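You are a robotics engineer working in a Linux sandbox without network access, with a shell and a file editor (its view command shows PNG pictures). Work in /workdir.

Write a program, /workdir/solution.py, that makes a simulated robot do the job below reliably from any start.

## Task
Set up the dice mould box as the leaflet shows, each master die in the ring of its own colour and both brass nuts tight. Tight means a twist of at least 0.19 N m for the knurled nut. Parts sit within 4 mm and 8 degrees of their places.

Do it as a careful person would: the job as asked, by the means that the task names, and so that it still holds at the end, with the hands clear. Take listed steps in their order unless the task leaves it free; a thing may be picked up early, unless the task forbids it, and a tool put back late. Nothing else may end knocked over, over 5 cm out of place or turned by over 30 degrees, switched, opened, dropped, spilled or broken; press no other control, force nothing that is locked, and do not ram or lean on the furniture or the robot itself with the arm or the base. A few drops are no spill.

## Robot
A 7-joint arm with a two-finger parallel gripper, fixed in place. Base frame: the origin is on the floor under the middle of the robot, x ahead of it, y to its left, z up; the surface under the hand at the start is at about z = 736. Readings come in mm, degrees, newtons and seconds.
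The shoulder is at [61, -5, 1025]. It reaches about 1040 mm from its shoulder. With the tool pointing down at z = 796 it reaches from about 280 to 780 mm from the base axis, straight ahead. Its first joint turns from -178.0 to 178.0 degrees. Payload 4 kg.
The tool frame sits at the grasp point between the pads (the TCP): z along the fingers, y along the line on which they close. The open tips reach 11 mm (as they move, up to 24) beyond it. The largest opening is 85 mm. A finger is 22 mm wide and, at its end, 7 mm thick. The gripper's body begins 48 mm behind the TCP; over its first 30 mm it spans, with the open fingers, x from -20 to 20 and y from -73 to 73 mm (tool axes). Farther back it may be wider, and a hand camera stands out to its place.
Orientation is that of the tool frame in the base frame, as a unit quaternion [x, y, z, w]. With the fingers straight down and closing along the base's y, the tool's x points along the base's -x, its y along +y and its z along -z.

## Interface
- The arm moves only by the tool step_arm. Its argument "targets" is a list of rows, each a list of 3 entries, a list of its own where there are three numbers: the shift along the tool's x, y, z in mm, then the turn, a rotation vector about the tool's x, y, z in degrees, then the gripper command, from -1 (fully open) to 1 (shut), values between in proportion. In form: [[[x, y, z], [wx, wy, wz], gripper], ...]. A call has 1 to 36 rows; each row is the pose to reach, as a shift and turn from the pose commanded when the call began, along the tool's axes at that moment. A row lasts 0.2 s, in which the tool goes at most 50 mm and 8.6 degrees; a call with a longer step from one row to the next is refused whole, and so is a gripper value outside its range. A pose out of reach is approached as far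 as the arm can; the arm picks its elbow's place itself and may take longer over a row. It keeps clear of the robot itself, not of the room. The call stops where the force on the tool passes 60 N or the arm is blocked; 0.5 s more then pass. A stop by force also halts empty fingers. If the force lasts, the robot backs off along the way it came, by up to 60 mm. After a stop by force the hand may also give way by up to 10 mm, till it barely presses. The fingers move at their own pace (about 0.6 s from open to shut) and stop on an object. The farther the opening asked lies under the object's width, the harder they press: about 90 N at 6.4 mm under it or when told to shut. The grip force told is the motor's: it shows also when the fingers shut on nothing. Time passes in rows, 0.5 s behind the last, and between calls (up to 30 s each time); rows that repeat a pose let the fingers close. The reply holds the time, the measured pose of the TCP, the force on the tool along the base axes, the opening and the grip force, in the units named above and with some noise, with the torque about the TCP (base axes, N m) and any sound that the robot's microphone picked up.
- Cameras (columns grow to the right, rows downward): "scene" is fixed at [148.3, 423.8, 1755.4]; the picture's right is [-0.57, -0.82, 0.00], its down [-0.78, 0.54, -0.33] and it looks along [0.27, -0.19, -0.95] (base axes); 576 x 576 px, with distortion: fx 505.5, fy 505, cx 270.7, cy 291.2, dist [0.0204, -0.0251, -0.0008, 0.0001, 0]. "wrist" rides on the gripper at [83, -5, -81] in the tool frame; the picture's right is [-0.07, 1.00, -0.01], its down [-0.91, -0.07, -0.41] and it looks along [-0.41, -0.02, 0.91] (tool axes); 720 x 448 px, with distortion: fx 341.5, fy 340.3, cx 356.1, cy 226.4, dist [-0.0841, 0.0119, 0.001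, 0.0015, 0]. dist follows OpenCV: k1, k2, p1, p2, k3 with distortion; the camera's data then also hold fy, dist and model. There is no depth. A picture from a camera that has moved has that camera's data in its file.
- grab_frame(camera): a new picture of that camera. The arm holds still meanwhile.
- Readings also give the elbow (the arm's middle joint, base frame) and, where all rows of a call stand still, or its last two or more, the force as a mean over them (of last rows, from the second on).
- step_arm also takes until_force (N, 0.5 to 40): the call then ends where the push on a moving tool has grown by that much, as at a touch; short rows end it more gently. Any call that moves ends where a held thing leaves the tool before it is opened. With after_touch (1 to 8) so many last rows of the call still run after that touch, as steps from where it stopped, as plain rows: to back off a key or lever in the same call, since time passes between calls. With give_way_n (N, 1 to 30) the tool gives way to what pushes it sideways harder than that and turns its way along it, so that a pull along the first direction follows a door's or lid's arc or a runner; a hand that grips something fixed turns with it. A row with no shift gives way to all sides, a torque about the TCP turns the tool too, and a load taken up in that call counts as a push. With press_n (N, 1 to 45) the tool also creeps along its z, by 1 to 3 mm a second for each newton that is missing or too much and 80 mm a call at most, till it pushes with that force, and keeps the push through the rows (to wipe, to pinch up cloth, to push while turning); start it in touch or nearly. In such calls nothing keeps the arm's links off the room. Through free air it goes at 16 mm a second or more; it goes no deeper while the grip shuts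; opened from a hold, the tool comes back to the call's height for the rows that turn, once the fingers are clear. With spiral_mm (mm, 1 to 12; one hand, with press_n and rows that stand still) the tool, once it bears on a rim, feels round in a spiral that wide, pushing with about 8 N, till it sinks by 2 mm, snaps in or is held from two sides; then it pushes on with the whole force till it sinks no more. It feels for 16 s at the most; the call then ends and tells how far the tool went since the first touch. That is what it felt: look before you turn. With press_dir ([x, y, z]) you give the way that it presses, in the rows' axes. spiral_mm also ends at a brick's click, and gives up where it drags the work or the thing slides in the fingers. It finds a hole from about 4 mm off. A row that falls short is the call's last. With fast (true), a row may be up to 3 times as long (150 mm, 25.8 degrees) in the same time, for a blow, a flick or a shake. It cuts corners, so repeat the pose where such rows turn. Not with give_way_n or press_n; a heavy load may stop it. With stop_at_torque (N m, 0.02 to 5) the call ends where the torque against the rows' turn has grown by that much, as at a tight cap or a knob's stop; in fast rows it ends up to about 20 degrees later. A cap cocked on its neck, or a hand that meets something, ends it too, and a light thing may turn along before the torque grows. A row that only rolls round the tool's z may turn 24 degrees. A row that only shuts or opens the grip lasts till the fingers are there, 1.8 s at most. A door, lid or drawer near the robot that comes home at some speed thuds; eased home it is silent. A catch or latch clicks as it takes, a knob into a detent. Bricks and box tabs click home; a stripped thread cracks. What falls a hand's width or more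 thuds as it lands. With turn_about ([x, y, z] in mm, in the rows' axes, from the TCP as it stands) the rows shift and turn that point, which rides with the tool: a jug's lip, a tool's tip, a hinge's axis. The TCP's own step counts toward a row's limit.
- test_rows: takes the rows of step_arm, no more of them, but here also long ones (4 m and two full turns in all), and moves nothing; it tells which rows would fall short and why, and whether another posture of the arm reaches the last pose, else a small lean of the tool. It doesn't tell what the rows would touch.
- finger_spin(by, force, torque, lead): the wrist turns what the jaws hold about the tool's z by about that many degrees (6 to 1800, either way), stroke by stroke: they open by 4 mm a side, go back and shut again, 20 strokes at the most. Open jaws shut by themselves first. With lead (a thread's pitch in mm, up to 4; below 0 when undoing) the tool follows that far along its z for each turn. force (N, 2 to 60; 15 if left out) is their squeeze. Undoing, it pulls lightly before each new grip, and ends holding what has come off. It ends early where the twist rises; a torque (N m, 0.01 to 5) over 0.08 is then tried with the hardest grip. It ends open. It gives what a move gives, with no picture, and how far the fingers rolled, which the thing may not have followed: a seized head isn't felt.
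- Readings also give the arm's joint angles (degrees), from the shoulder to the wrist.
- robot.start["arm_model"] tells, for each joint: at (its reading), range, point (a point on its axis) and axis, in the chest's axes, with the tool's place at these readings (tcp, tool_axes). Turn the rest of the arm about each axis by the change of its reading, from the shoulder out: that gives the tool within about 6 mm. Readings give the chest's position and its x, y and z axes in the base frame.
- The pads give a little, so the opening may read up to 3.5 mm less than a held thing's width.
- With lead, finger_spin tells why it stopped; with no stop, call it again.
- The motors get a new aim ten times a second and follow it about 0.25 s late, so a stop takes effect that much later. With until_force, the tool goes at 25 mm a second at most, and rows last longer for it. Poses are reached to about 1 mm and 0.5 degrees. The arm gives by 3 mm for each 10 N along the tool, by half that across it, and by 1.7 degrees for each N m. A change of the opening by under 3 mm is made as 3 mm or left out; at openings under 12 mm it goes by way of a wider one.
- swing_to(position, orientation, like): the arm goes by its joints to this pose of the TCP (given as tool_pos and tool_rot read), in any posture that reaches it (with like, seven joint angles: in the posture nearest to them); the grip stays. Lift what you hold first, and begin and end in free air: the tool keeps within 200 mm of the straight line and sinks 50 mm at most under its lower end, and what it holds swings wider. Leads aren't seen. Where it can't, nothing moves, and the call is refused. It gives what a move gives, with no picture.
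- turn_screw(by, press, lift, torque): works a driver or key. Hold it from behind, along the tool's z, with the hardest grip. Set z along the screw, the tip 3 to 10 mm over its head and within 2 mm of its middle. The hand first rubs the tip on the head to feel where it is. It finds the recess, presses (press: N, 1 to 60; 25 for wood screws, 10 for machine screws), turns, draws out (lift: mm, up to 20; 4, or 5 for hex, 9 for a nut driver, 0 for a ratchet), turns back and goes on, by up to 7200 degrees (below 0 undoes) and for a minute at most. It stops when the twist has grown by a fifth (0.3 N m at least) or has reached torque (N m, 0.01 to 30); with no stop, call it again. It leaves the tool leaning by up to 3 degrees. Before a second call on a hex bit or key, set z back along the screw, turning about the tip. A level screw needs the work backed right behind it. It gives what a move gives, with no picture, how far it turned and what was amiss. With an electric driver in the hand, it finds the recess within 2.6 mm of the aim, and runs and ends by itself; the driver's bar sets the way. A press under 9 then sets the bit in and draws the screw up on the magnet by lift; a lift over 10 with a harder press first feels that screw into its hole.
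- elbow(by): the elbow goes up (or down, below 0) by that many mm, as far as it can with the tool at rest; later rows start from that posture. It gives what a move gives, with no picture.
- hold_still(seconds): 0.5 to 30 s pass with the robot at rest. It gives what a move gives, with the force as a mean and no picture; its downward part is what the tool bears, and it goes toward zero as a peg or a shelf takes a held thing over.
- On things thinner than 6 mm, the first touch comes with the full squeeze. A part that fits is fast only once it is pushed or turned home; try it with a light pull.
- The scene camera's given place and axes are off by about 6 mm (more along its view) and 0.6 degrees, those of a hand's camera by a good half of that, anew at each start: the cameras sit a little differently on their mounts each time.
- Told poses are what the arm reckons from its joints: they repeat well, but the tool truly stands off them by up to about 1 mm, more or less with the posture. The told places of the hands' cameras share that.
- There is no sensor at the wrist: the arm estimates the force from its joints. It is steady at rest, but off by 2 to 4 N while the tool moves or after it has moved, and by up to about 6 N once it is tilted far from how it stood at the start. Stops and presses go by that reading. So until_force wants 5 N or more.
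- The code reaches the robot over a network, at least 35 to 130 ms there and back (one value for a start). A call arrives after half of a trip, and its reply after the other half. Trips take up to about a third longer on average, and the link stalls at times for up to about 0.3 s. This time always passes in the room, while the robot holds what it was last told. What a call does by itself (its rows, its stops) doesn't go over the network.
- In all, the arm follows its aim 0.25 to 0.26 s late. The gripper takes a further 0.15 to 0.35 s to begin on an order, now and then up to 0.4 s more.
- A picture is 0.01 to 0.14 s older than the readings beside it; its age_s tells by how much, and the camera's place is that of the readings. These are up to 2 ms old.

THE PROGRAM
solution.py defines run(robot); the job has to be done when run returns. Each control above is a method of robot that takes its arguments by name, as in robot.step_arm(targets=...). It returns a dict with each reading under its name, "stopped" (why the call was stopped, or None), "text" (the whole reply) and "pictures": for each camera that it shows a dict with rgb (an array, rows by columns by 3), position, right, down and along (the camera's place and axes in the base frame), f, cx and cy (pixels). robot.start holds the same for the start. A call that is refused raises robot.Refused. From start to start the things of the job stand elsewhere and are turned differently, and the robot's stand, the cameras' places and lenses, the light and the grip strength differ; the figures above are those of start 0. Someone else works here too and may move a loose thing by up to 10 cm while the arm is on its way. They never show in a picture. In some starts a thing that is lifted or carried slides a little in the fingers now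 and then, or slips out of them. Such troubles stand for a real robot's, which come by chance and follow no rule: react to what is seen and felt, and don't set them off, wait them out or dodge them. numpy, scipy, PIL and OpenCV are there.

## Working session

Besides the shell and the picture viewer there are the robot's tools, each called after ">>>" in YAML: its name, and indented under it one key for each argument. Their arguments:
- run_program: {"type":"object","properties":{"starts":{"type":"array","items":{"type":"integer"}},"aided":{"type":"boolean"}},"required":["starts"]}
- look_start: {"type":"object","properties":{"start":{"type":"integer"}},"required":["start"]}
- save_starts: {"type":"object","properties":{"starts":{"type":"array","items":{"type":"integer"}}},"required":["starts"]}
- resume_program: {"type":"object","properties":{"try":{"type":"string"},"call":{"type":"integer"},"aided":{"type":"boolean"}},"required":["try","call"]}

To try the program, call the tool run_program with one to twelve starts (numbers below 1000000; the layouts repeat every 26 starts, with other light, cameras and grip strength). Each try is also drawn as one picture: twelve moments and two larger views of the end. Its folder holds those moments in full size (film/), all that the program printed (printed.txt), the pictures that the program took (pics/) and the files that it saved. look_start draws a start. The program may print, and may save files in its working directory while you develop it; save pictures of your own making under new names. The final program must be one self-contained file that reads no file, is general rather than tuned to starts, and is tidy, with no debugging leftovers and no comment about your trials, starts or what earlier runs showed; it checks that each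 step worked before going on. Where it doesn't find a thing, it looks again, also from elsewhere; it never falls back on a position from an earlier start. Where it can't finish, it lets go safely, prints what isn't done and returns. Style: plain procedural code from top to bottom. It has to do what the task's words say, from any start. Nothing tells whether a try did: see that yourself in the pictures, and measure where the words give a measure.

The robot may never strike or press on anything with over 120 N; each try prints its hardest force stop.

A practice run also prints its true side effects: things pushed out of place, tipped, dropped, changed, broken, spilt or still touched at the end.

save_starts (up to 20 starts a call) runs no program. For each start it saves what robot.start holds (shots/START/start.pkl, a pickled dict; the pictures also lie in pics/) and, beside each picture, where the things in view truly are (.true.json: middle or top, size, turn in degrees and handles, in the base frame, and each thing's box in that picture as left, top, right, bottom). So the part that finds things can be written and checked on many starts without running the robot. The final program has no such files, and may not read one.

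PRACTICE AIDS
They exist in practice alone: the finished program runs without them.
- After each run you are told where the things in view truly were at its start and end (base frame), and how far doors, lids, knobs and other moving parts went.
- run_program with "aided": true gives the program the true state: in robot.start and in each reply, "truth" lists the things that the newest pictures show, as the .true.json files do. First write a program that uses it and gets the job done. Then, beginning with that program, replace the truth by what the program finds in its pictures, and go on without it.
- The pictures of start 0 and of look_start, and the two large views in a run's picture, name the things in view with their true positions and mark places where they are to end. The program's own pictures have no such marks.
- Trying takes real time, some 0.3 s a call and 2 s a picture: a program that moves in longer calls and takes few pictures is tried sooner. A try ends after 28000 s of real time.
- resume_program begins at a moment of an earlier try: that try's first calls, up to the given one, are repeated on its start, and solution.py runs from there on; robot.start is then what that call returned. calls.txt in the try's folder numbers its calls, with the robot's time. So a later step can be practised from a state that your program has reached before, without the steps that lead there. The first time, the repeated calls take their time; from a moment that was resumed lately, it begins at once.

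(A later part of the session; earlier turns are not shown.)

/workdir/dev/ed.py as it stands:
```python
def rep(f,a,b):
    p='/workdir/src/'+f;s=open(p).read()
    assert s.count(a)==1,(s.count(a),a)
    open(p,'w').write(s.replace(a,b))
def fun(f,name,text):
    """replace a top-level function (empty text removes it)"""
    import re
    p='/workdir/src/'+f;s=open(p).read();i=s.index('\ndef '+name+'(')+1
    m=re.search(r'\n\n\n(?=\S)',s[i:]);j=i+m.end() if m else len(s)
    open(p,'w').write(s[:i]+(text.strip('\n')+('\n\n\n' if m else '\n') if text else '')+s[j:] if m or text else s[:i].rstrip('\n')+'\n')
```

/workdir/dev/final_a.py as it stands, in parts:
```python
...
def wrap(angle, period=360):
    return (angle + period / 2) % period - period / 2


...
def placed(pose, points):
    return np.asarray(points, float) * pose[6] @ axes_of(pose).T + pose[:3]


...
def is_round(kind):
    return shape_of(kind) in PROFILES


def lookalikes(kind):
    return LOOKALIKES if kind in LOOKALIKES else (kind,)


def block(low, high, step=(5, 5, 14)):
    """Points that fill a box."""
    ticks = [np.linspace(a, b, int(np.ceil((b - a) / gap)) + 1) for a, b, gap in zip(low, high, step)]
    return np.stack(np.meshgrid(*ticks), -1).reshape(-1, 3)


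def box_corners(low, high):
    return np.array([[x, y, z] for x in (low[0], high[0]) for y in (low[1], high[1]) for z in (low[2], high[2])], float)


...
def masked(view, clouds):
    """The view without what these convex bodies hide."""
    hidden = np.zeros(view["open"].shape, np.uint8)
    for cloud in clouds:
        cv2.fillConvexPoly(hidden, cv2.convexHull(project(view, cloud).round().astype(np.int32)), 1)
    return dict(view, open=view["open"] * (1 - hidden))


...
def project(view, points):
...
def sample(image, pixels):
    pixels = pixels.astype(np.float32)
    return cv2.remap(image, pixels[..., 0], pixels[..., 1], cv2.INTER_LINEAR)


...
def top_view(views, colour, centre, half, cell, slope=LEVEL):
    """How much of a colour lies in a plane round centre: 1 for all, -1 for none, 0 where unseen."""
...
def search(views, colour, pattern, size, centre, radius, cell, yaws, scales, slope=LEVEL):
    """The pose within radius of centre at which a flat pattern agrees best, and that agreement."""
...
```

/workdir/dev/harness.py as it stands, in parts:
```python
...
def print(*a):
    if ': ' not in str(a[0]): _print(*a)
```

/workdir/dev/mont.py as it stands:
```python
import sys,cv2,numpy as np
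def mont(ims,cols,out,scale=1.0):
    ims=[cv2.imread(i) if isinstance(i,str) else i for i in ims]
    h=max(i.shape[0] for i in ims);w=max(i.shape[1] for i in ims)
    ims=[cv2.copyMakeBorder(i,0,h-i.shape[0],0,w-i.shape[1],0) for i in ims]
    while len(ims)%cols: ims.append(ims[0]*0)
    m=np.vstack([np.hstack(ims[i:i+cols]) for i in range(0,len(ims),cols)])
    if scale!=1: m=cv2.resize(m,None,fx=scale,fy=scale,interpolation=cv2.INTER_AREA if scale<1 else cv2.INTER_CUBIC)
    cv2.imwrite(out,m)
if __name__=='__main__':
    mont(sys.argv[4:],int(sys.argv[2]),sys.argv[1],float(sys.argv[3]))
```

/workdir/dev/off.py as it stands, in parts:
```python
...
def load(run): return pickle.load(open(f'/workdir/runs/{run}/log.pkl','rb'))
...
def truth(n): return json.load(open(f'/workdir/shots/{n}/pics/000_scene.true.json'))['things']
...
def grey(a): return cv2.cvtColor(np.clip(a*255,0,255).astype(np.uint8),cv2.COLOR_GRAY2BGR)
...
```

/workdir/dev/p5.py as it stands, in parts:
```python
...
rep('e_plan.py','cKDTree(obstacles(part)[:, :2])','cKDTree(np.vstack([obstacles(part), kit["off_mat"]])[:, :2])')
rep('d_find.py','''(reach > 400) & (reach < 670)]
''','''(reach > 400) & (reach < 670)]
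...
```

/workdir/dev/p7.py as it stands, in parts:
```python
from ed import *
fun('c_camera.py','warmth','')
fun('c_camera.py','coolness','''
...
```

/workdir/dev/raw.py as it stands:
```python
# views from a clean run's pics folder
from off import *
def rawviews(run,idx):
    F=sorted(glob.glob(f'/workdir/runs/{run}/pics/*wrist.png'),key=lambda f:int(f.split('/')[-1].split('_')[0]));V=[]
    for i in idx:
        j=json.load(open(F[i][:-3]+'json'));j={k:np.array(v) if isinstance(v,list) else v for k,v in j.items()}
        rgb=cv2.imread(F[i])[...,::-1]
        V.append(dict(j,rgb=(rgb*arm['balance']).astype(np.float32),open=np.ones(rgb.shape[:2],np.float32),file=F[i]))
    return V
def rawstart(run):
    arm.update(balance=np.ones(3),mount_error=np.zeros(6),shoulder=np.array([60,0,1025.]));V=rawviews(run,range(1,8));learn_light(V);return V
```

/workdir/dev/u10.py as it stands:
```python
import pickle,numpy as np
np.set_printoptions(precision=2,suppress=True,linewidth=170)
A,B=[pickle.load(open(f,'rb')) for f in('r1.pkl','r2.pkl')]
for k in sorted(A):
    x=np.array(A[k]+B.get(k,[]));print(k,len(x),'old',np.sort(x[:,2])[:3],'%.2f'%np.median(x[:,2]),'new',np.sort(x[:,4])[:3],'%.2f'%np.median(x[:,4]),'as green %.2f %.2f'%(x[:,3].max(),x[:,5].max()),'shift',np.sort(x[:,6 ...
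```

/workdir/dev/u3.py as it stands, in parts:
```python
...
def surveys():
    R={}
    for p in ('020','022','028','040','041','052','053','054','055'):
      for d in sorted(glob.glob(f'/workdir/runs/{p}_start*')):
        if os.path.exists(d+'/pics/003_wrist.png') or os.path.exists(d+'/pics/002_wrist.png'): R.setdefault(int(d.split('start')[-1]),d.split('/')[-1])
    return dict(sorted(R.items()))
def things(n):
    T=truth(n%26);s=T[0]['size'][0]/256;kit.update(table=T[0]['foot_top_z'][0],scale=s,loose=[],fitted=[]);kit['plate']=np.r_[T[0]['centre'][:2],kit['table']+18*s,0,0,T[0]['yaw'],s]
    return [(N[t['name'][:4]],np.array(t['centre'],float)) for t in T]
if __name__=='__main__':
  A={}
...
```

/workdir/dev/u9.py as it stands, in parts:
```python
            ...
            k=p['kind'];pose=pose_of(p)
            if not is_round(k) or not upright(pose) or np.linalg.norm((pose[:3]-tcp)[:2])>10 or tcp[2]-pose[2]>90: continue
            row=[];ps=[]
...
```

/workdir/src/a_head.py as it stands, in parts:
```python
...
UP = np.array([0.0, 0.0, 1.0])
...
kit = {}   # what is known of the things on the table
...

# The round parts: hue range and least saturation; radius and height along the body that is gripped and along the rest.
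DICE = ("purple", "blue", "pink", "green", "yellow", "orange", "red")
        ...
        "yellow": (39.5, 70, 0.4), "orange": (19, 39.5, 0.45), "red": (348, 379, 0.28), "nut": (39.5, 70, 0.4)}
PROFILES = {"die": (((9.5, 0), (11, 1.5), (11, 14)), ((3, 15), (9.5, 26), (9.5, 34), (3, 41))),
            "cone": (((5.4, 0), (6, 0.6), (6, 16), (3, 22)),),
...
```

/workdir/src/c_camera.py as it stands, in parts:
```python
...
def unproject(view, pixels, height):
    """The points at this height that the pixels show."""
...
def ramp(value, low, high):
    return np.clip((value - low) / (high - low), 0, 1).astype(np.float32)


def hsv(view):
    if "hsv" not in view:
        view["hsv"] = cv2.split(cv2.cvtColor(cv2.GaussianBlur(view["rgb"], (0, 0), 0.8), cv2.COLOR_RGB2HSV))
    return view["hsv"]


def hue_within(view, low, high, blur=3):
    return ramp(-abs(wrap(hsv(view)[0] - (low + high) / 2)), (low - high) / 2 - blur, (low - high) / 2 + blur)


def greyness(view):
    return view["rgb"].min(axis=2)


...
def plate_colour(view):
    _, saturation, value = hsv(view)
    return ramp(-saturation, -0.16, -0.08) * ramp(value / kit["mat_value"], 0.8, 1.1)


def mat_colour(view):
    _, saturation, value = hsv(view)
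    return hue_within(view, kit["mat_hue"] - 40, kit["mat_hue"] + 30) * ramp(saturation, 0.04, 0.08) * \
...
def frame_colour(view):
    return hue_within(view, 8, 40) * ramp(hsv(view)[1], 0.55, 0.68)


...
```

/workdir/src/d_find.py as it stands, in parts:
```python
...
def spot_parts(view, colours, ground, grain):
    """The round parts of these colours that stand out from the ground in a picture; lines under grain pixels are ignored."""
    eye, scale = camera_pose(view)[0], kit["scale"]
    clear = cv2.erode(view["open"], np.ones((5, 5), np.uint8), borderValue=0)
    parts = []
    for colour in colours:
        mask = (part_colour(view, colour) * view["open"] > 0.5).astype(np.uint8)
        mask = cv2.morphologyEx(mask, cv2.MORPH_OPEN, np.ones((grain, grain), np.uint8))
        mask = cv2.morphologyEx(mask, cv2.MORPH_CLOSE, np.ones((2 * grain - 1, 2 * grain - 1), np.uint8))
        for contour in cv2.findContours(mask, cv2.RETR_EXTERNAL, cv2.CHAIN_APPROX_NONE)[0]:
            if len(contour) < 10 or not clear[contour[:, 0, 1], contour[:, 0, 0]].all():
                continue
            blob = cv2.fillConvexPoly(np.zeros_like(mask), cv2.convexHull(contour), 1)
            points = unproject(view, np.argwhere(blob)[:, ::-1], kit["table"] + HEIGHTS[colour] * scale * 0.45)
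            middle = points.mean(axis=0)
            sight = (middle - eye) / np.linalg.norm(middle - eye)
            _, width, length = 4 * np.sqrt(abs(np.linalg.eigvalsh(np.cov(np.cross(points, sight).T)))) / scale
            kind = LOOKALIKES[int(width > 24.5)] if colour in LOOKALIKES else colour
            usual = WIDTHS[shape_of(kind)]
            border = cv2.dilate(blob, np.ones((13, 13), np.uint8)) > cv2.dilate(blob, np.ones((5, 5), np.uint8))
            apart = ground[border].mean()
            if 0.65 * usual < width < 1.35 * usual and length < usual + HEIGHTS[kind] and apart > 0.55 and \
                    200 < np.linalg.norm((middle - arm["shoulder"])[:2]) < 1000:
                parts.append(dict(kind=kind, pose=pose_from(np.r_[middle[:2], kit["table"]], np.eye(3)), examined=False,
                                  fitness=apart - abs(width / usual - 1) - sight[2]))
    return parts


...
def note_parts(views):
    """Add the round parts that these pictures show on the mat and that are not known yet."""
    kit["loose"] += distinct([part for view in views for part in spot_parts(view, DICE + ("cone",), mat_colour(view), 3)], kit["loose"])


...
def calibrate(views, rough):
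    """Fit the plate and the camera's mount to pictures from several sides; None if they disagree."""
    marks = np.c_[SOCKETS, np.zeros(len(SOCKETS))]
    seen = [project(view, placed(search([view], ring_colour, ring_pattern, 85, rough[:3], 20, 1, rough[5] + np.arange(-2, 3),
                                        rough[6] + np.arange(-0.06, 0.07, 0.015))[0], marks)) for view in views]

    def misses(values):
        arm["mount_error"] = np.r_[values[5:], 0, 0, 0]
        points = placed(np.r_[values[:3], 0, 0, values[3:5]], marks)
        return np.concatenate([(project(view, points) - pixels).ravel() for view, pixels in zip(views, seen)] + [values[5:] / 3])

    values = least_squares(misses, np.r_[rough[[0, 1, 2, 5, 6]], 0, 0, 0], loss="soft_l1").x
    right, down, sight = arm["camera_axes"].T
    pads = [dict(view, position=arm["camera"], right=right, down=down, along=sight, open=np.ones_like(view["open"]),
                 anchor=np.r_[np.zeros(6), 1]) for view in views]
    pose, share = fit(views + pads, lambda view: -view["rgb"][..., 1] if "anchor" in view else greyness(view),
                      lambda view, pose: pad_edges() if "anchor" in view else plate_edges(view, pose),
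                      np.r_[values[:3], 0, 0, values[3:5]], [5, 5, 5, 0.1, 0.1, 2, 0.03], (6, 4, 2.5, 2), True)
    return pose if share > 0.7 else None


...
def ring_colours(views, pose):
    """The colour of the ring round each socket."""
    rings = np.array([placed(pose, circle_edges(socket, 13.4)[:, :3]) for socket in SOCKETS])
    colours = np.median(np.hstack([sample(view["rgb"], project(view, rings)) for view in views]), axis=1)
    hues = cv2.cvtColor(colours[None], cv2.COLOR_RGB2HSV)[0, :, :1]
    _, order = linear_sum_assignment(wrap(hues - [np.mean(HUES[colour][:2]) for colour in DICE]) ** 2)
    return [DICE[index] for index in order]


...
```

```bash
cd /workdir/dev; python3 - <<'E'
from ed import *
s=open('../src/a_head.py').read()
a=s.index('# The round parts: hue range');b=s.index('PROFILES =')
s=s[:a]+'''# The round parts: usual hue; hue range and least saturation; radius and height along the body that is gripped and along the rest.
DICE = ("purple", "blue", "pink", "green", "yellow", "orange", "red")
USUAL_HUES = np.array([267, 222, 333, 114, 51, 28, 6])
HUES = {"purple": (246, 298, 0.3), "blue": (205, 244, 0.42), "pink": (300, 349, 0.22), "green": (72, 150, 0.3),
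        "yellow": (34, 70, 0.4), "orange": (12, 41, 0.45), "red": (346, 379, 0.28), "nut": (34, 70, 0.4)}
'''+s[b:]
open('../src/a_head.py','w').write(s)
rep('d_find.py','''            points = unproject(view, np.argwhere(blob)''','''            if colour != "cone" and nearest_colour(hsv(view)[0][blob > 0]) not in lookalikes(colour):
                continue
            points = unproject(view, np.argwhere(blob)''')
rep('d_find.py','''wrap(hues - [np.mean(HUES[colour][:2]) for colour in DICE]) ** 2''','''wrap(hues - USUAL_HUES) ** 2''')
rep('c_camera.py','''def greyness(view):''','''def nearest_colour(hues):
    """The die whose colour these pixels come nearest to. The ranges in HUES overlap, so this tells neighbours apart."""
    return DICE[np.median(abs(wrap(hues[:, None] - USUAL_HUES)), axis=0).argmin()]


def greyness(view):''')
s=open('u9.py').read()
s=s.replace("R={}\n","import off;off.bright_colour=bright_colour\nR={}\n").replace("if not is_round(k) or","if (k,st)==('nut','fitted') or k=='cone' or not is_round(k) or")
open('u9.py','w').write(s)
E
(python3 u9.py r1.pkl 041_start40{0,1,2,3,4,5} 040_start300 040_start301 > /tmp/o1 2>&1 &  python3 u9.py r2.pkl 041_start40{6,7,8,9} 041_start41{0,1} 040_start302 028_start202 > /tmp/o2 2>&1; wait); cat /tmp/o1 /tmp/o2; python3 u10.py
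```

```text
('blue', 'fitted') 12 old [0.62 0.62 0.64] 0.70 new [0.62 0.62 0.64] 0.70 as green 0.00 0.00 shift [0. 0.]
('blue', 'loose') 18 old [0.03 0.08 0.14] 1.06 new [0.03 0.08 0.14] 1.06 as green 0.22 0.22 shift [0. 0.]
('green', 'fitted') 12 old [0.24 0.41 0.47] 0.61 new [0.42 0.58 0.65] 0.69 as green 0.00 0.00 shift [4.26 4.43]
('green', 'loose') 13 old [0.85 0.86 0.88] 0.97 new [0.97 0.98 0.99] 1.04 as green 0.00 0.00 shift [0.01 0.14]
('nut', 'loose') 32 old [1.12 1.12 1.15] 1.22 new [1.12 1.12 1.15] 1.22 as green 0.30 0.29 shift [0. 0.]
('orange', 'fitted') 12 old [0.63 0.63 0.65] 0.68 new [0.61 0.62 0.63] 0.66 as green 0.00 0.00 shift [0.99 2.8 ]
('orange', 'loose') 12 old [1.08 1.1  1.1 ] 1.11 new [1.09 1.1  1.1 ] 1.13 as green 0.13 0.13 shift [0.01 0.01]
('pink', 'fitted') 12 old [0.52 0.57 0.61] 0.63 new [0.66 0.66 0.67] 0.70 as green 0.00 0.00 shift [0.99 2.89]
('pink', 'loose') 13 old [0.83 0.87 0.88] 0.98 new [0.9  0.92 0.99] 1.05 as green 0.19 0.19 shift [0.02 0.02]
('purple', 'fitted') 12 old [0.58 0.62 0.63] 0.66 new [0.58 0.62 0.63] 0.66 as green 0.00 0.00 shift [0. 0.]
('purple', 'loose') 13 old [0.8  0.84 0.88] 0.97 new [0.8  0.84 0.88] 0.97 as green 0.15 0.15 shift [0. 0.]
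('red', 'fitted') 12 old [0.5  0.52 0.54] 0.64 new [0.48 0.5  0.55] 0.64 as green 0.00 0.00 shift [1.57 2.1 ]
('red', 'loose') 12 old [0.68 0.72 0.76] 0.85 new [0.78 0.8  0.82] 0.89 as green 0.14 0.14 shift [0.04 0.04]
('yellow', 'fitted') 12 old [0.69 0.69 0.72] 0.73 new [0.69 0.69 0.72] 0.73 as green 0.00 0.00 shift [0. 0.]
('yellow', 'loose') 15 old [0.15 1.05 1.07] 1.11 new [0.15 1.05 1.07] 1.11 as green 0.22 0.19 shift [0. 0.]
```

```bash
cd /workdir/dev; python3 - <<'E'
from ed import *
rep('c_camera.py','''    _, saturation, value = hsv(view)
    if kind == "green":
        _, green, blue = cv2.split(cv2.GaussianBlur(view["rgb"], (0, 0), 0.8))
        return hue_within(view, 72, 150) * ramp((green - blue) / (green + 5) - kit["mat_tint"], 0.12, 0.26)
    low, high, pale = HUES[kind]
''','''    _, saturation, value = hsv(view)
    low, high, pale = HUES[kind]
    if kind == "green":
        _, green, blue = cv2.split(cv2.GaussianBlur(view["rgb"], (0, 0), 0.8))
        return hue_within(view, low, high) * ramp((green - blue) / (green + 5) - kit["mat_tint"], 0.08, 0.2)
''')
E
cat > u6.py <<'E'
# survey spotting against the truth
from u3 import *
e=load('041_start400')[0];OPEN=at(e)['open'];del e
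for n,r in surveys().items():
    V=rawstart(r);T=things(n)
    for v in V: v['open']=OPEN
    note_parts(V);L=kit['loose'];bad=[];used=[];fit_={}
    for k,c in T:
        if k not in DICE: continue
        near=[p for p in L if np.linalg.norm((c-p['pose'][:3])[:2])<20]
        used+=[id(p) for p in near]
        if not near: bad.append('no '+k)
        elif near[0]['kind'] not in lookalikes(k): bad.append(k+' as '+near[0]['kind'])
        else: fit_[k]=near[0]['fitness']
    rest=[p for p in L if id(p) not in used]
    for k in set(p['kind'] for p in rest):
        f=np.array([p['fitness'] for p in rest if p['kind']==k])
        if len(f)!={'cone':4,'nut':2}.get(k,0): bad.append((k,f,round(float(fit_.get(k,0)),2)))
    if bad: print(n,*bad)
E
time python3 u6.py
```

```text
101 ('orange', array([1.25]), 1.97)
102 ('cone', array([1.92, 1.85, 1.82, 1.78, 1.24]), 0.0)
108 ('cone', array([1.94, 1.94, 1.94, 1.9 , 1.18]), 0.0)
203 ('cone', array([1.95, 1.95, 1.92, 1.9 , 1.26]), 0.0)
206 ('nut', array([1.84]), 0.0)
403 ('cone', array([1.92, 1.88, 1.87, 1.86, 0.97]), 0.0)
404 ('yellow', array([1.43]), 1.87)
405 ('cone', array([1.83, 1.83, 1.82, 1.76, 1.41, 1.34, 1.27]), 0.0)
407 ('yellow', array([1.23]), 1.94) ('cone', array([1.86, 1.83, 1.83, 1.8 , 1.31]), 0.0)
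408 no pink ('cone', array([1.97, 1.94, 1.93, 1.83, 1.2 ]), 0.0)
410 ('cone', array([1.94, 1.94, 1.89, 1.86, 1.4 ]), 0.0)
518 ('nut', array([1.9]), 0.0)
519 ('cone', array([1.94, 1.94, 1.92, 1.88, 1.34, 1.01]), 0.0)
522 ('cone', array([1.94, 1.88, 1.87, 1.78, 1.32, 1.21]), 0.0)
523 ('yellow', array([1.44]), 1.94)
524 ('cone', array([1.89, 1.84, 1.83, 1.81, 1.45]), 0.0)
527 ('cone', array([1.98, 1.92, 1.88, 1.82, 1.34, 1.3 ]), 0.0)
real	0m42.350s
user	0m41.764s
sys	0m1.079s
```

```bash
cd /workdir/dev; cat ../runs/052_start526/printed.txt; cat > u12.py <<'E'
# colour margins of frame, rack, walls, plate per start
from u3 import *
QUIET[0]=True
R=[]
for n,r in surveys().items():
    V=rawstart(r);T=things(n);TT=truth(n%26);s=kit['scale'];kit['middle']=np.r_[500,0,kit['table']]
    for v in V: v['open'][330:]=0
    def col(P):
        out=[]
        for v in V:
            u=project(v,P);ok=(u[:,0]>5)&(u[:,0]<715)&(u[:,1]>5)&(u[:,1]<280)
            if ok.sum()>3: out.append(u[ok])
            else: out.append(None)
        return out
    pf,sf=search(V,frame_colour,frame_pattern,170,kit['middle']+UP*8*s,550,3,range(0,180,4),[s])
    pr,sr=search(V,rack_colour,rack_pattern,170,kit['middle']+UP*16*s,550,3,range(0,180,4),[s])
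    pp,sp=search(V,plate_colour,plate_pattern,170,kit['middle']+UP*18*s,550,3,range(0,180,4),[s])
    def stat(pose,P):
        x=np.hstack([np.array([sample(a,u[None])[0] for a in hsv(v)]) for v,u in zip(V,col(placed(pose,P))) if u is not None]);return np.median(x,axis=1)/[1,1,kit['mat_value']]
    f=stat(pf,block((-115,-50,0),(-92,50,0),(5,5,1)));k=stat(pr,np.vstack([block((-90,y-3,0),(90,y+3,0),(5,3,1)) for y in(-78,78)]));p=stat(pp,block((-120,20,0),(-100,60,0),(5,5,1)))
    R.append(np.r_[n,sf,f,sr,k,sp,p[1:],kit['mat_hue']]);print(R[-1],flush=True)
R=np.array(R);print(R.min(0));print(np.median(R,0));print(R.max(0))
E
time python3 u12.py | cut -c1-130
```

```text
fitting the blue die: it slipped out of the fingers
fitting a frame: it is not where it was seen
fitting a frame: it is not where it was seen
fitting a frame: it is not where it was seen
The first nut bears a twist of 0.44 N m.
The second nut bears a twist of 0.78 N m.
The first nut bears a twist of 0.66 N m.
The second nut bears a twist of 0.90 N m.
The mould box is set up and both nuts are tight.
[101.     0.19 146.44   0.35   0.97   0.58  45.07   0.39   1.23   0.75   0.04   1.55 150.28]
[102.     0.77  25.28   0.68   1.5    0.47  44.59   0.28   1.04   0.74   0.01   1.37 148.53]
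[103.     0.81  25.15   0.75   1.53   0.53  28.38   0.34   1.01   0.74   0.02   1.51 148.81]Traceback (most recent call last):
  File "/workdir/dev/u12.py", line 20, in <module>
    f=stat(pf,block((-115,-50,0),(-92,50,0),(5,5,1)));k=stat(pr,np.vstack([block((-90,y-3,0),(90,y+3,0),(5,3,1)) for y in(-78,78)]));p=stat(pp,block((-120,20,0),(-100,60,0),(5,5,1)))
                                                                                                                                       ~~~~^^^^^^^^^^^^^^^^^^^^^^^^^^^^^^^^^^^^^^^^^^^
  File "/workdir/dev/u12.py", line 19, in stat
    x=np.hstack([np.array([sample(a,u[None])[0] for a in hsv(v)]) for v,u in zip(V,col(placed(pose,P))) if u is not None]);return np.median(x,axis=1)/[1,1,kit['mat_value']]
    return _nx.concatenate(arrs, 1, dtype=dtype, casting=casting)
           ~~~~~~~~~~~~~~~^^^^^^^^^^^^^^^^^^^^^^^^^^^^^^^^^^^^^^^
ValueError: need at least one array to concatenate

real	0m2.612s
user	0m2.748s
sys	0m0.161s
```

```bash
cd /workdir/dev; python3 - <<'E'
s=open('u12.py').read()
s=s.replace("R=[]\n","R=[];OPEN=at(load('041_start400')[0])['open']\n",1).replace("v['open'][330:]=0","v['open']=OPEN").replace("ok=(u[:,0]>5)&(u[:,0]<715)&(u[:,1]>5)&(u[:,1]<280)","ok=sample(v['open'],u[None])[0]>.99")
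s=s.replace("x=np.hstack([np","x=np.hstack([np.zeros((3,1))]+[np")
open('u12.py','w').write(s)
E
python3 u12.py | cut -c1-130
```

```text
[101.     0.17 147.39   0.35   0.96   0.57  39.97   0.4    1.23   0.78   0.04   1.55 150.28]
[102.     0.77  25.34   0.69   1.49   0.49  44.27   0.27   1.25   0.74   0.01   1.44 148.53]
[103.     0.82  25.19   0.75   1.55   0.5   28.72   0.34   1.07   0.77   0.03   1.48 148.81]
[104.     0.66  29.77   0.74   1.7    0.5   38.66   0.31   1.08   0.7    0.05   1.76 173.46]
[105.     0.72  26.82   0.75   1.51   0.52  36.86   0.37   1.19   0.74   0.04   1.84 152.11]
[106.     0.22  27.58   0.67   1.36   0.15 169.69   0.22   0.96   0.58   0.03   1.29 166.36]
[108.     0.8   26.72   0.71   1.51   0.54  35.42   0.34   1.1    0.74   0.03   1.28 133.23]
[109.     0.75  25.76   0.68   1.79   0.62  43.81   0.29   1.67   0.74   0.04   1.69 173.46]
[110.     0.77  29.63   0.75   1.71   0.55  53.55   0.39   1.11   0.76   0.04   1.84 131.44]
[111.     0.48  27.29   0.61   1.77   0.54  46.33   0.33   1.09   0.77   0.03   1.89 146.27]
[112.     0.76  26.43   0.69   1.75   0.52  28.79   0.24   1.46   0.68   0.04   1.67 174.54]
[200.     0.51  26.74   0.64   1.64   0.47  53.45   0.29   1.11   0.6    0.03   1.79 139.5 ]
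[201.     0.66  27.77   0.68   1.79   0.58  49.19   0.37   1.26   0.74   0.04   1.65 162.07]
[202.     0.8   24.45   0.76   1.53   0.59  33.2    0.4    1.16   0.72   0.05   1.54 124.48]
[203.     0.75  26.51   0.72   1.86   0.59  33.55   0.33   1.15   0.69   0.03   1.81 158.86]
[204.     0.28  26.57   0.7    1.61   0.16 159.49   0.28   0.99   0.74   0.04   1.78 160.1 ]
[205.     0.17  31.18   0.67   1.38   0.51  39.12   0.28   1.32   0.8    0.     1.72 133.38]
[206.     0.62  23.76   0.66   1.6    0.6   22.6    0.22   1.76   0.65   0.03   1.83 137.13]
[207.     0.76  30.95   0.78   1.5    0.44  37.26   0.32   1.04   0.72   0.03   1.66 170.2 ]
[300.     0.66  25.52   0.68   1.47   0.47  45.48   0.25   1.01   0.68   0.03   1.49 132.09]
[301.     0.55  27.56   0.65   1.76   0.57  32.26   0.28   1.28   0.72   0.04   1.67 138.74]
[302.     0.5   28.38   0.64   1.72   0.6   39.01   0.25   1.53   0.71   0.03   2.06 163.63]
[400.     0.72  28.19   0.67   1.53   0.5   43.47   0.32   1.16   0.77   0.02   1.58 169.37]
[401.     0.69  30.23   0.78   1.73   0.58  41.48   0.37   1.21   0.71   0.03   1.69 131.79]
[402.     0.63  26.79   0.65   1.46   0.54  30.56   0.31   1.09   0.74   0.01   1.64 133.65]
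[403.     0.78  33.42   0.76   1.89   0.56  45.39   0.32   1.52   0.75   0.03   1.85 150.38]
[404.     0.79  28.78   0.79   1.6    0.53  51.14   0.28   1.23   0.66   0.03   1.58 153.29]
[405.     0.76  27.21   0.71   1.49   0.56  49.22   0.26   1.15   0.7    0.04   1.52 155.28]
[406.     0.74  31.54   0.79   2.04   0.6   51.22   0.38   1.58   0.68   0.04   2.27 154.95]
[407.     0.61  30.25   0.66   1.68   0.57  55.12   0.26   1.49   0.74   0.02   1.78 144.12]
[408.     0.83  27.77   0.77   1.9    0.59  46.4    0.29   1.35   0.67   0.04   2.   160.06]
[409.     0.73  30.07   0.69   1.77   0.67  38.9    0.26   1.22   0.72   0.04   1.83 136.16]
[410.     0.59  26.06   0.65   1.56   0.51  44.9    0.27   1.03   0.65   0.04   1.52 165.13]
[411.     0.54  27.62   0.68   1.45   0.56  42.36   0.31   1.14   0.63   0.03   1.67 144.68]
[516.     0.22  29.05   0.67   1.4    0.16 143.43   0.3    0.89   0.64   0.04   1.26 144.28]
[517.     0.12  23.11   0.63   1.14   0.49  26.02   0.31   1.22   0.68   0.05   1.52 161.69]
[518.     0.74  29.39   0.71   1.54   0.45  53.     0.27   1.24   0.75   0.05   1.64 146.55]
[519.     0.75  27.02   0.7    1.42   0.45  25.28   0.24   1.26   0.77   0.02   1.76 129.21]
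[520.     0.81  28.47   0.71   1.76   0.69  46.96   0.33   1.22   0.79   0.03   2.09 161.29]
[521.     0.81  24.72   0.7    1.59   0.56  24.1    0.23   1.53   0.75   0.04   1.69 138.01]
[522.     0.21  28.76   0.66   1.47   0.15 156.29   0.26   0.99   0.74   0.03   1.53 157.5 ]
[523.     0.81  29.02   0.79   1.57   0.47  47.2    0.39   1.25   0.73   0.05   1.68 168.74]
[524.     0.8   25.03   0.71   2.02   0.57  28.26   0.23   1.39   0.79   0.04   2.03 142.58]
[525.     0.7   32.53   0.78   1.79   0.54  50.14   0.28   1.39   0.72   0.04   1.56 138.81]
[526.     0.63  23.38   0.69   1.7    0.47  26.58   0.24   1.02   0.64   0.04   1.74 156.31]
[527.     0.79  27.43   0.74   1.64   0.51  38.37   0.39   0.95   0.73   0.06   1.67 152.44]
[101.     0.12  23.11   0.35   0.96   0.15  22.6    0.22   0.89   0.58   0.     1.26 124.48]
[400.5    0.72  27.57   0.7    1.6    0.54  42.92   0.29   1.21   0.73   0.04   1.68 150.33]
[527.     0.83 147.39   0.79   2.04   0.69 169.69   0.4    1.76   0.8    0.06   2.27 174.54]
```

```bash
cd /workdir/dev; cat > u13.py <<'E'
from u3 import *
QUIET[0]=True
OPEN=at(load('041_start400')[0])['open'];ims=[]
def prep(n,r):
    V=rawstart(r);T=things(n);sc=json.load(open(f'/workdir/runs/{r}/pics/000_scene.json'));kit['middle']=np.array(sc['position'])+np.array(sc['along'])*(kit['table']-sc['position'][2])/sc['along'][2]
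    for v in V: v['open']=OPEN
    return V
if __name__=='__main__':
  S=surveys()
  for n in (101,106,111,204,205,516,517,522,526,200,302,406):
    V=prep(n,S[n])
    im=np.dstack([(top_view(V,lambda v:v['rgb'][...,c]/255,kit['middle'],720,4)[1]+1)*127.5 for c in(2,1,0)]).clip(0,255).astype(np.uint8)
    f=grey((top_view(V,frame_colour,kit['middle'],720,4)[1]+1)/2);im=np.hstack([im[:,60:300],f[:,60:300]]).copy();cv2.putText(im,str(n),(5,20),0,.6,(0,0,255),2);ims.append(im)
  cv2.imwrite('m1.png',np.vstack([np.hstack(ims[i:i+3]) for i in range(0,12,3)]))
E
python3 u13.py
```

```text
(no output)
```

View /workdir/dev/m1.png

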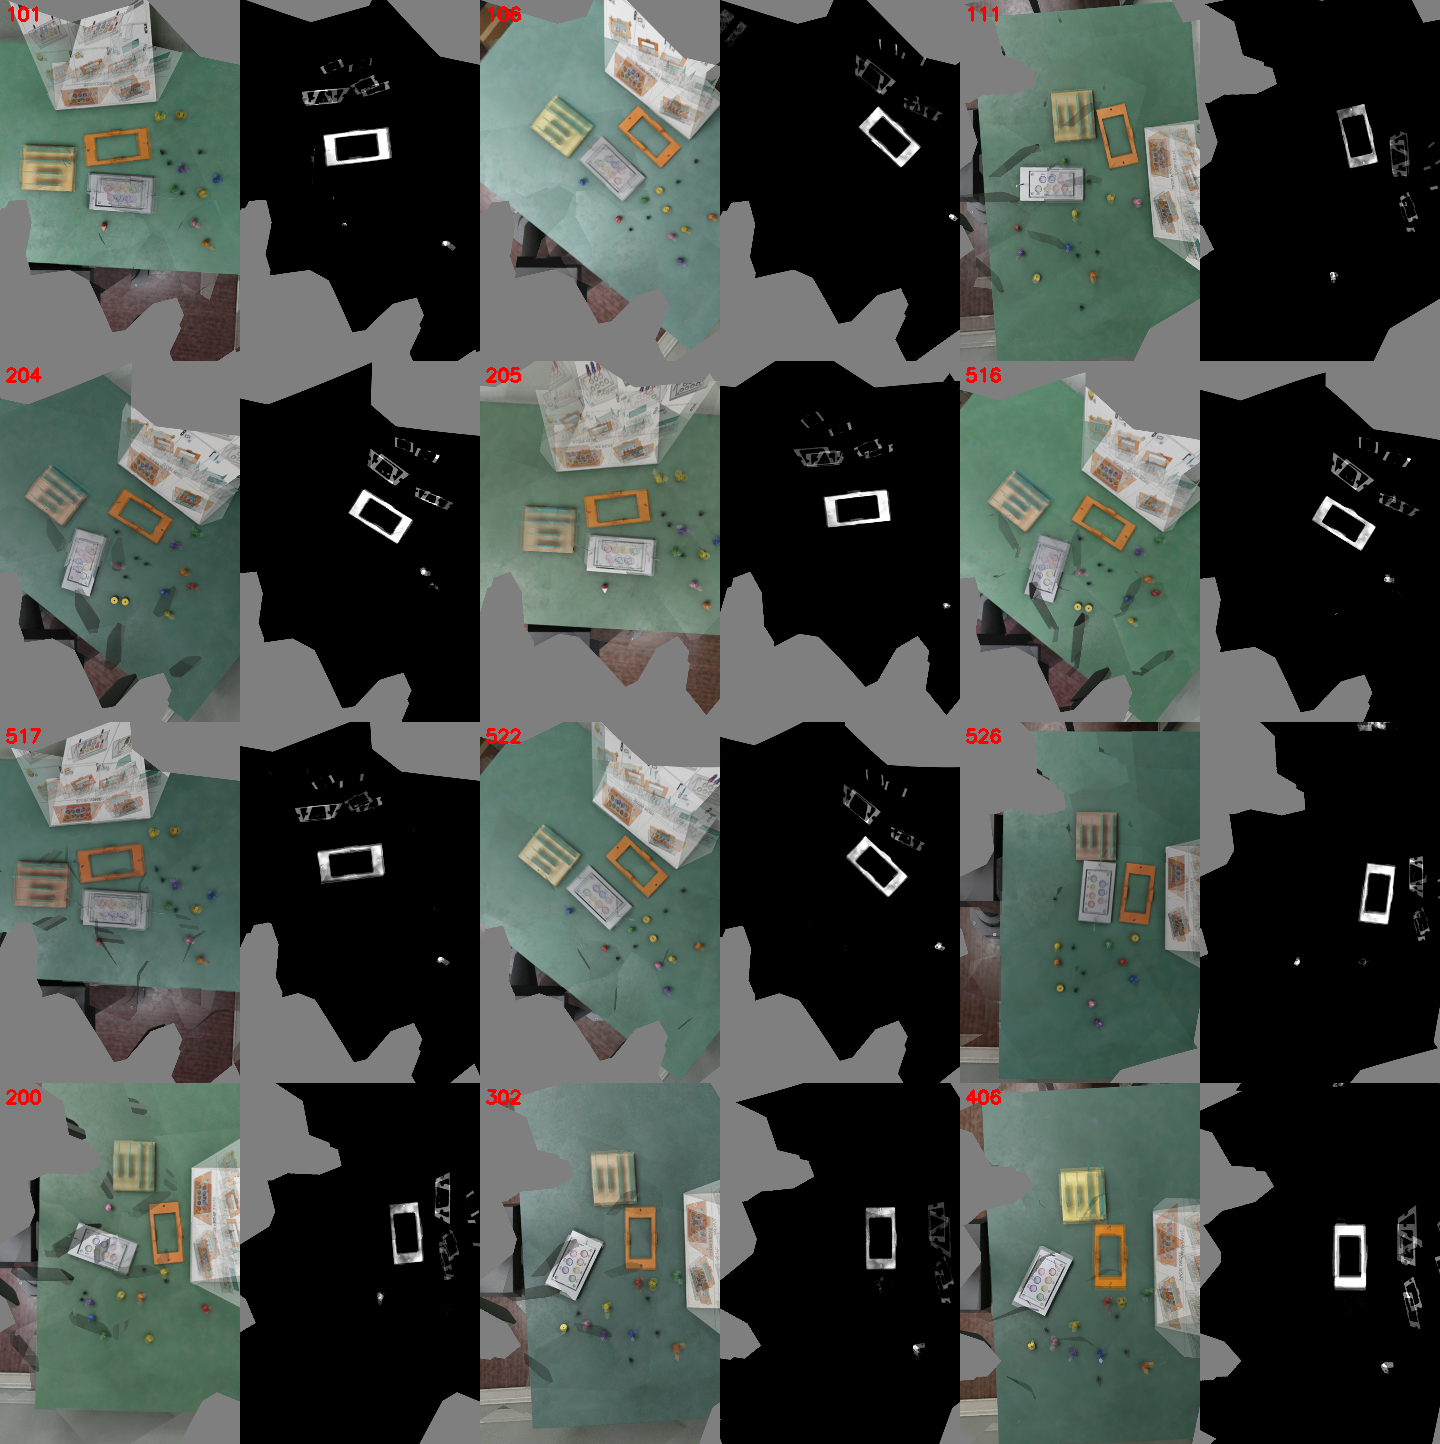

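```bash
cd /workdir/dev; cat > u12.py <<'E'
# colour margins of frame, rack, walls, plate per start
from u13 import *
R=[]
for n,r in surveys().items():
    V=prep(n,r);s=kit['scale']
    pf,sf=search(V,frame_colour,frame_pattern,170,kit['middle']+UP*8*s,550,3,range(0,180,4),[s])
    pr,sr=search(V,rack_colour,rack_pattern,170,kit['middle']+UP*16*s,550,3,range(0,180,4),[s])
    pp,sp=search(V,plate_colour,plate_pattern,170,kit['middle']+UP*18*s,550,3,range(0,180,4),[s])
    def stat(pose,P):
        out=[]
        for v in V:
            u=project(v,placed(pose,P));ok=sample(v['open'],u[None])[0]>.99
            if ok.sum()>3: out.append(np.array([sample(a,u[ok][None])[0] for a in hsv(v)]))
        return np.hstack(out)
    f=stat(pf,block((-115,-50,0),(-92,50,0),(5,5,1)));k=stat(pr,block((-95,-80,0),(95,80,0),(5,3,1)));k=k[:,k[0]<65]
    R.append(np.r_[n,sf,np.quantile(f[1],[.1,.5]),sr,np.median(k[0]),np.quantile(k[1],[.5,.9]),np.median(k[2])/kit['mat_value'],sp])
R=np.array(R)
for j,name in enumerate('frame_score fs10 fs50 rack_score rh rs50 rs90 rv plate_score'.split(),1):
    o=np.argsort(R[:,j]);print(name,[(int(R[i,0]),round(float(R[i,j]),2)) for i in o[[0,1,2,len(o)//2,-3,-2,-1]]])
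E
python3 u12.py
```

```text
frame_score [(111, 0.47), (200, 0.5), (302, 0.51), (406, 0.74), (520, 0.81), (204, 0.83), (408, 0.83)]
fs10 [(302, 0.57), (111, 0.59), (200, 0.59), (204, 0.66), (401, 0.74), (404, 0.75), (523, 0.76)]
fs50 [(111, 0.61), (200, 0.64), (302, 0.64), (519, 0.7), (404, 0.79), (523, 0.79), (406, 0.79)]
rack_score [(207, 0.44), (519, 0.45), (518, 0.46), (402, 0.54), (109, 0.61), (409, 0.67), (520, 0.68)]
rh [(206, 22.0), (517, 23.2), (521, 23.2), (401, 40.15), (518, 51.72), (110, 51.75), (200, 52.64)]
rs50 [(206, 0.22), (521, 0.23), (112, 0.23), (404, 0.3), (406, 0.41), (202, 0.41), (523, 0.42)]
rs90 [(206, 0.25), (521, 0.26), (522, 0.28), (109, 0.35), (202, 0.47), (406, 0.48), (523, 0.48)]
rv [(523, 1.24), (207, 1.25), (518, 1.25), (411, 1.46), (206, 1.77), (109, 1.78), (406, 2.03)]
plate_score [(106, 0.57), (200, 0.59), (411, 0.64), (204, 0.73), (519, 0.78), (205, 0.79), (524, 0.8)]
```

```bash
cd /workdir/dev; cat > u14.py <<'E'
from u13 import *
import off
R=[]
for n,r in surveys().items():
    V=prep(n,r);s=kit['scale'];row=[n]
    for lo,hi in ((.55,.68),(.52,.62),(.48,.58)):
        fc=lambda view: hue_within(view,8,42)*ramp(hsv(view)[1],lo,hi)
        pf,sf=search(V,fc,frame_pattern,170,kit['middle']+UP*8*s,550,3,range(0,180,4),[s]);big=0
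        for v in V:
            w=masked(v,[placed(pf,box_corners((-150,-85,-10),(150,85,20)))]);m=(fc(v)*w['open']>.5).astype(np.uint8)
            big=max(big,cv2.connectedComponentsWithStats(m)[2][1:,4].max(initial=0))
        row+=[sf,big]
    R.append(row)
R=np.array(R)
for j in range(1,7):
    o=np.argsort(R[:,j]);print([(int(R[i,0]),round(float(R[i,j]),2)) for i in o[[0,1,2,len(o)//2,-3,-2,-1]]])
E
python3 u14.py; grep -c . ../runs/052_start526/calls.txt; ls ../runs/052_start526/pics/*wrist.png | wc -l; cat pics.py
```

```text
[(111, 0.47), (200, 0.5), (302, 0.51), (406, 0.74), (520, 0.81), (204, 0.83), (408, 0.83)]
[(409, 508.0), (302, 559.0), (520, 575.0), (108, 2159.0), (206, 4924.0), (202, 5277.0), (410, 6176.0)]
[(411, 0.6), (104, 0.67), (526, 0.67), (405, 0.77), (400, 0.83), (520, 0.84), (204, 0.86)]
[(519, 1367.0), (409, 1404.0), (102, 1426.0), (112, 2876.0), (526, 5855.0), (103, 6344.0), (410, 7677.0)]
[(411, 0.62), (526, 0.67), (104, 0.67), (301, 0.77), (520, 0.83), (400, 0.83), (204, 0.85)]
[(519, 1515.0), (409, 1661.0), (102, 1689.0), (302, 3591.0), (525, 7250.0), (110, 7479.0), (410, 7903.0)]
1305
211
# pics.py run cols scale i j k ...  [crop]
from off import *
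L=load(sys.argv[1]);a=sys.argv[4:];c='crop' in a
ims=[]
for i in [int(x) for x in a if x!='crop']:
    im=np.ascontiguousarray(L[i][1]['pictures']['wrist']['rgb'][...,::-1]).astype(np.uint8)
    if c: im=im[120:448,180:540].copy()
    cv2.putText(im,str(i),(4,18),0,.6,(255,255,255),2);ims.append(im)
mont(ims,int(sys.argv[2]),'/workdir/m1.png',float(sys.argv[3]))
```

```bash
cd /workdir/dev; python3 - <<'E'
from ed import *
rep('c_camera.py','hue_within(view, 8, 40) * ramp(hsv(view)[1], 0.55, 0.68)','hue_within(view, 8, 42) * ramp(hsv(view)[1], 0.52, 0.62)')
E
cat > rp.py <<'E'
# rp.py run cols scale i j k...: pictures of a clean run by index
from raw import *
F=sorted(glob.glob(f'/workdir/runs/{sys.argv[1]}/pics/*wrist.png'),key=lambda f:int(f.split('/')[-1].split('_')[0]));ims=[]
for i in map(int,sys.argv[4:]):
    im=cv2.imread(F[i]);cv2.putText(im,'%d (%s)'%(i,F[i].split('/')[-1][:-10]),(4,40),0,1.3,(255,255,255),3);ims.append(im)
mont(ims,int(sys.argv[2]),'/workdir/m1.png',float(sys.argv[3]))
E
python3 rp.py 052_start526 6 .33 $(seq 74 103)
```

```text
(no output)
```

View /workdir/m1.png

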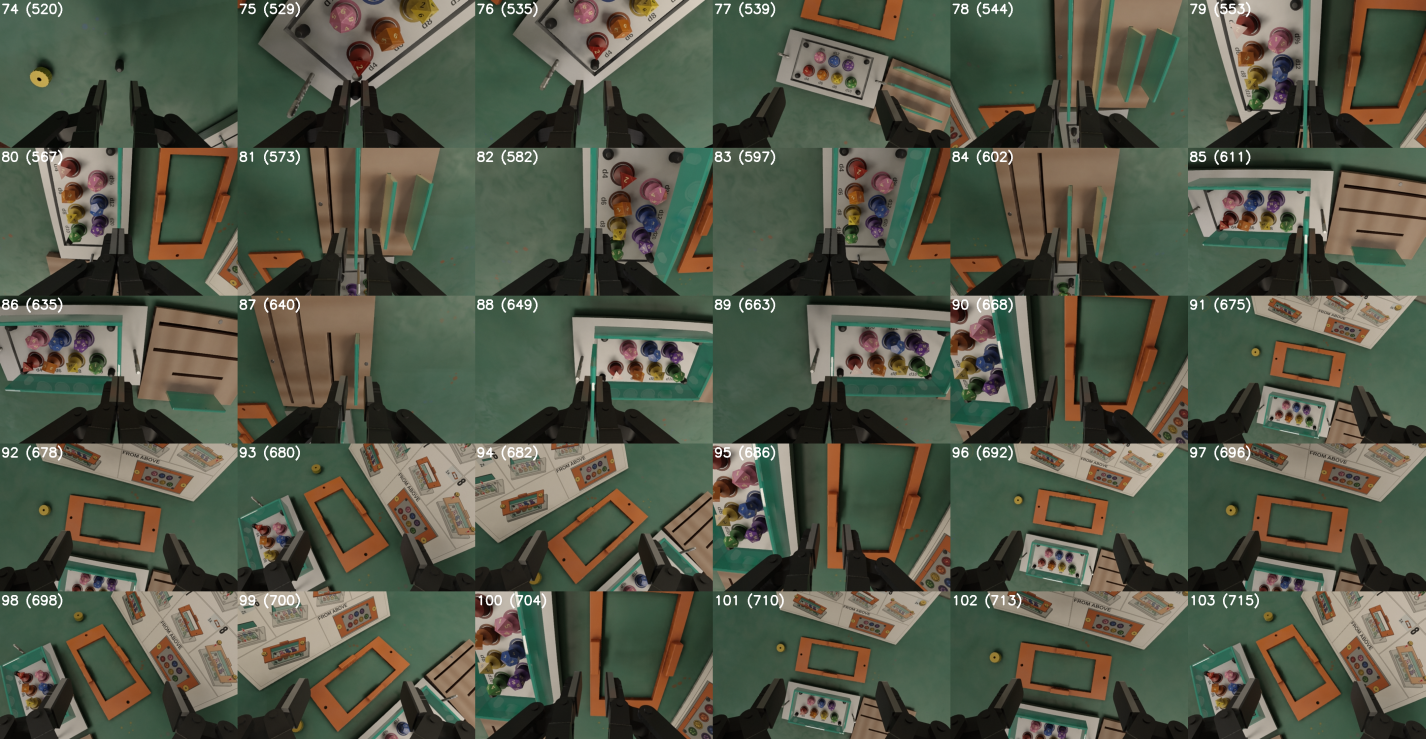

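>>> save_starts:
  starts: [526]

```text
shots/526: start.pkl, pics/000_scene.true.json, pics/000_wrist.true.json
```

```bash
cd /workdir; sed -n 1,135p src/b_motion.py
```

```text
# ---------------------------------------------------------------- poses and shapes

def wrap(angle, period=360):
    return (angle + period / 2) % period - period / 2


def turn(rotvec):
    return cv2.Rodrigues(np.radians(np.asarray(rotvec, float)))[0]


def along(heading):
    return turn([0, 0, heading])[:, 0]


def azimuth(vector):
    return np.degrees(np.arctan2(vector[1], vector[0]))


def axes_of(pose):
    return turn([0, 0, pose[5]]) @ turn([pose[3], pose[4], 0])


def pose_from(origin, axes):
    _, _, z, w = Rotation.from_matrix(axes).as_quat()
    yaw = wrap(2 * azimuth([w, z]))
    return np.r_[origin, Rotation.from_matrix(turn([0, 0, -yaw]) @ axes).as_rotvec(degrees=True)[:2], yaw, kit["scale"]]


def upright(pose):
    return axes_of(pose)[2, 2] > 0.95


def placed(pose, points):
    return np.asarray(points, float) * pose[6] @ axes_of(pose).T + pose[:3]


def on_plate(place):
    """The pose of a place, [x, y, z, yaw], on the plate."""
    return np.r_[placed(kit["plate"], place[:3]), 0, 0, kit["plate"][5] + place[3], kit["scale"]]


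def pose_of(part):
    return on_plate(part["place"]) if "place" in part else part["pose"]


def shape_of(kind):
    return "die" if kind in DICE else kind


def is_round(kind):
    return shape_of(kind) in PROFILES


def lookalikes(kind):
    return LOOKALIKES if kind in LOOKALIKES else (kind,)


def block(low, high, step=(5, 5, 14)):
    """Points that fill a box."""
    ticks = [np.linspace(a, b, int(np.ceil((b - a) / gap)) + 1) for a, b, gap in zip(low, high, step)]
    return np.stack(np.meshgrid(*ticks), -1).reshape(-1, 3)


def box_corners(low, high):
    return np.array([[x, y, z] for x in (low[0], high[0]) for y in (low[1], high[1]) for z in (low[2], high[2])], float)


def circle_edges(centre, radius, height=0.0, count=24):
    """Points along a circle and its outward normals, as rows of six."""
    angles = np.arange(count) * 2 * np.pi / count
    normals = np.c_[np.cos(angles), np.sin(angles), np.zeros(count)]
    return np.c_[normals * radius + [centre[0], centre[1], height], normals]


def rectangle_edges(half, step=4.0):
    xs, ys = (np.linspace(3 - size, size - 3, max(int(2 * size / step), 5)) for size in half)
    return np.array([[sign * half[0], y, 0, sign, 0, 0] for sign in (1, -1) for y in ys] +
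                    [[x, sign * half[1], 0, 0, sign, 0] for sign in (1, -1) for x in xs], float)


def turned_body(profile):
    return np.vstack([circle_edges((0, 0), radius, height, 48)[:, :3] for radius, height in profile])


@lru_cache(maxsize=None)
def pieces(kind):
    """A part as convex clouds of points. Its origin is the middle of a wall, of the frame's top face or of a round part's foot."""
    if kind in WALLS:
        return [block(-WALLS[kind], WALLS[kind], (5, 5, 7))]
    if kind == "frame":
        half = [block((WINDOW[0], -FRAME[1], -FRAME_THICKNESS), (*FRAME, 0)),
                block((-WINDOW[0], WINDOW[1], -FRAME_THICKNESS), (WINDOW[0], FRAME[1], 0)), block((-25, 48, 0), (25, 60, 12))]
        return half + [piece * [-1, -1, 1] for piece in half]
    return [turned_body(profile) for profile in PROFILES[shape_of(kind)]]


def body(kind, pose):
    return placed(pose, np.vstack(pieces(kind)))


# ---------------------------------------------------------------- the arm

def hand(heading, tilt=0.0):
    """Tool axes with the camera on the side of heading and the fingers swung that way by tilt."""
    return turn([0, 0, heading]) @ turn([0, -tilt, 0]) @ np.diag([1.0, -1.0, -1.0])


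def heading_of(axes):
    return azimuth(axes[:, 1]) + 90


def tilt_of(axes):
    return azimuth([-axes[2, 2], axes[2, 0]])


def bearing(point):
    return azimuth(point[:3] - arm["shoulder"])


def tool_pose():
    reading = arm["reading"]
    return np.array(reading["tool_pos"], float), Rotation.from_quat(reading["tool_rot"]).as_matrix()


def tip_reach(opening):
    """How far the finger tips stand beyond the TCP."""
    return np.sqrt(57.0 ** 2 - (opening / 2 - 6) ** 2) - 33


def hand_boxes(opening):
    """Boxes round the fingers (the first six), the gripper's body and the camera, in tool axes."""
    tip, half = tip_reach(opening), opening / 2
    boxes = []
```

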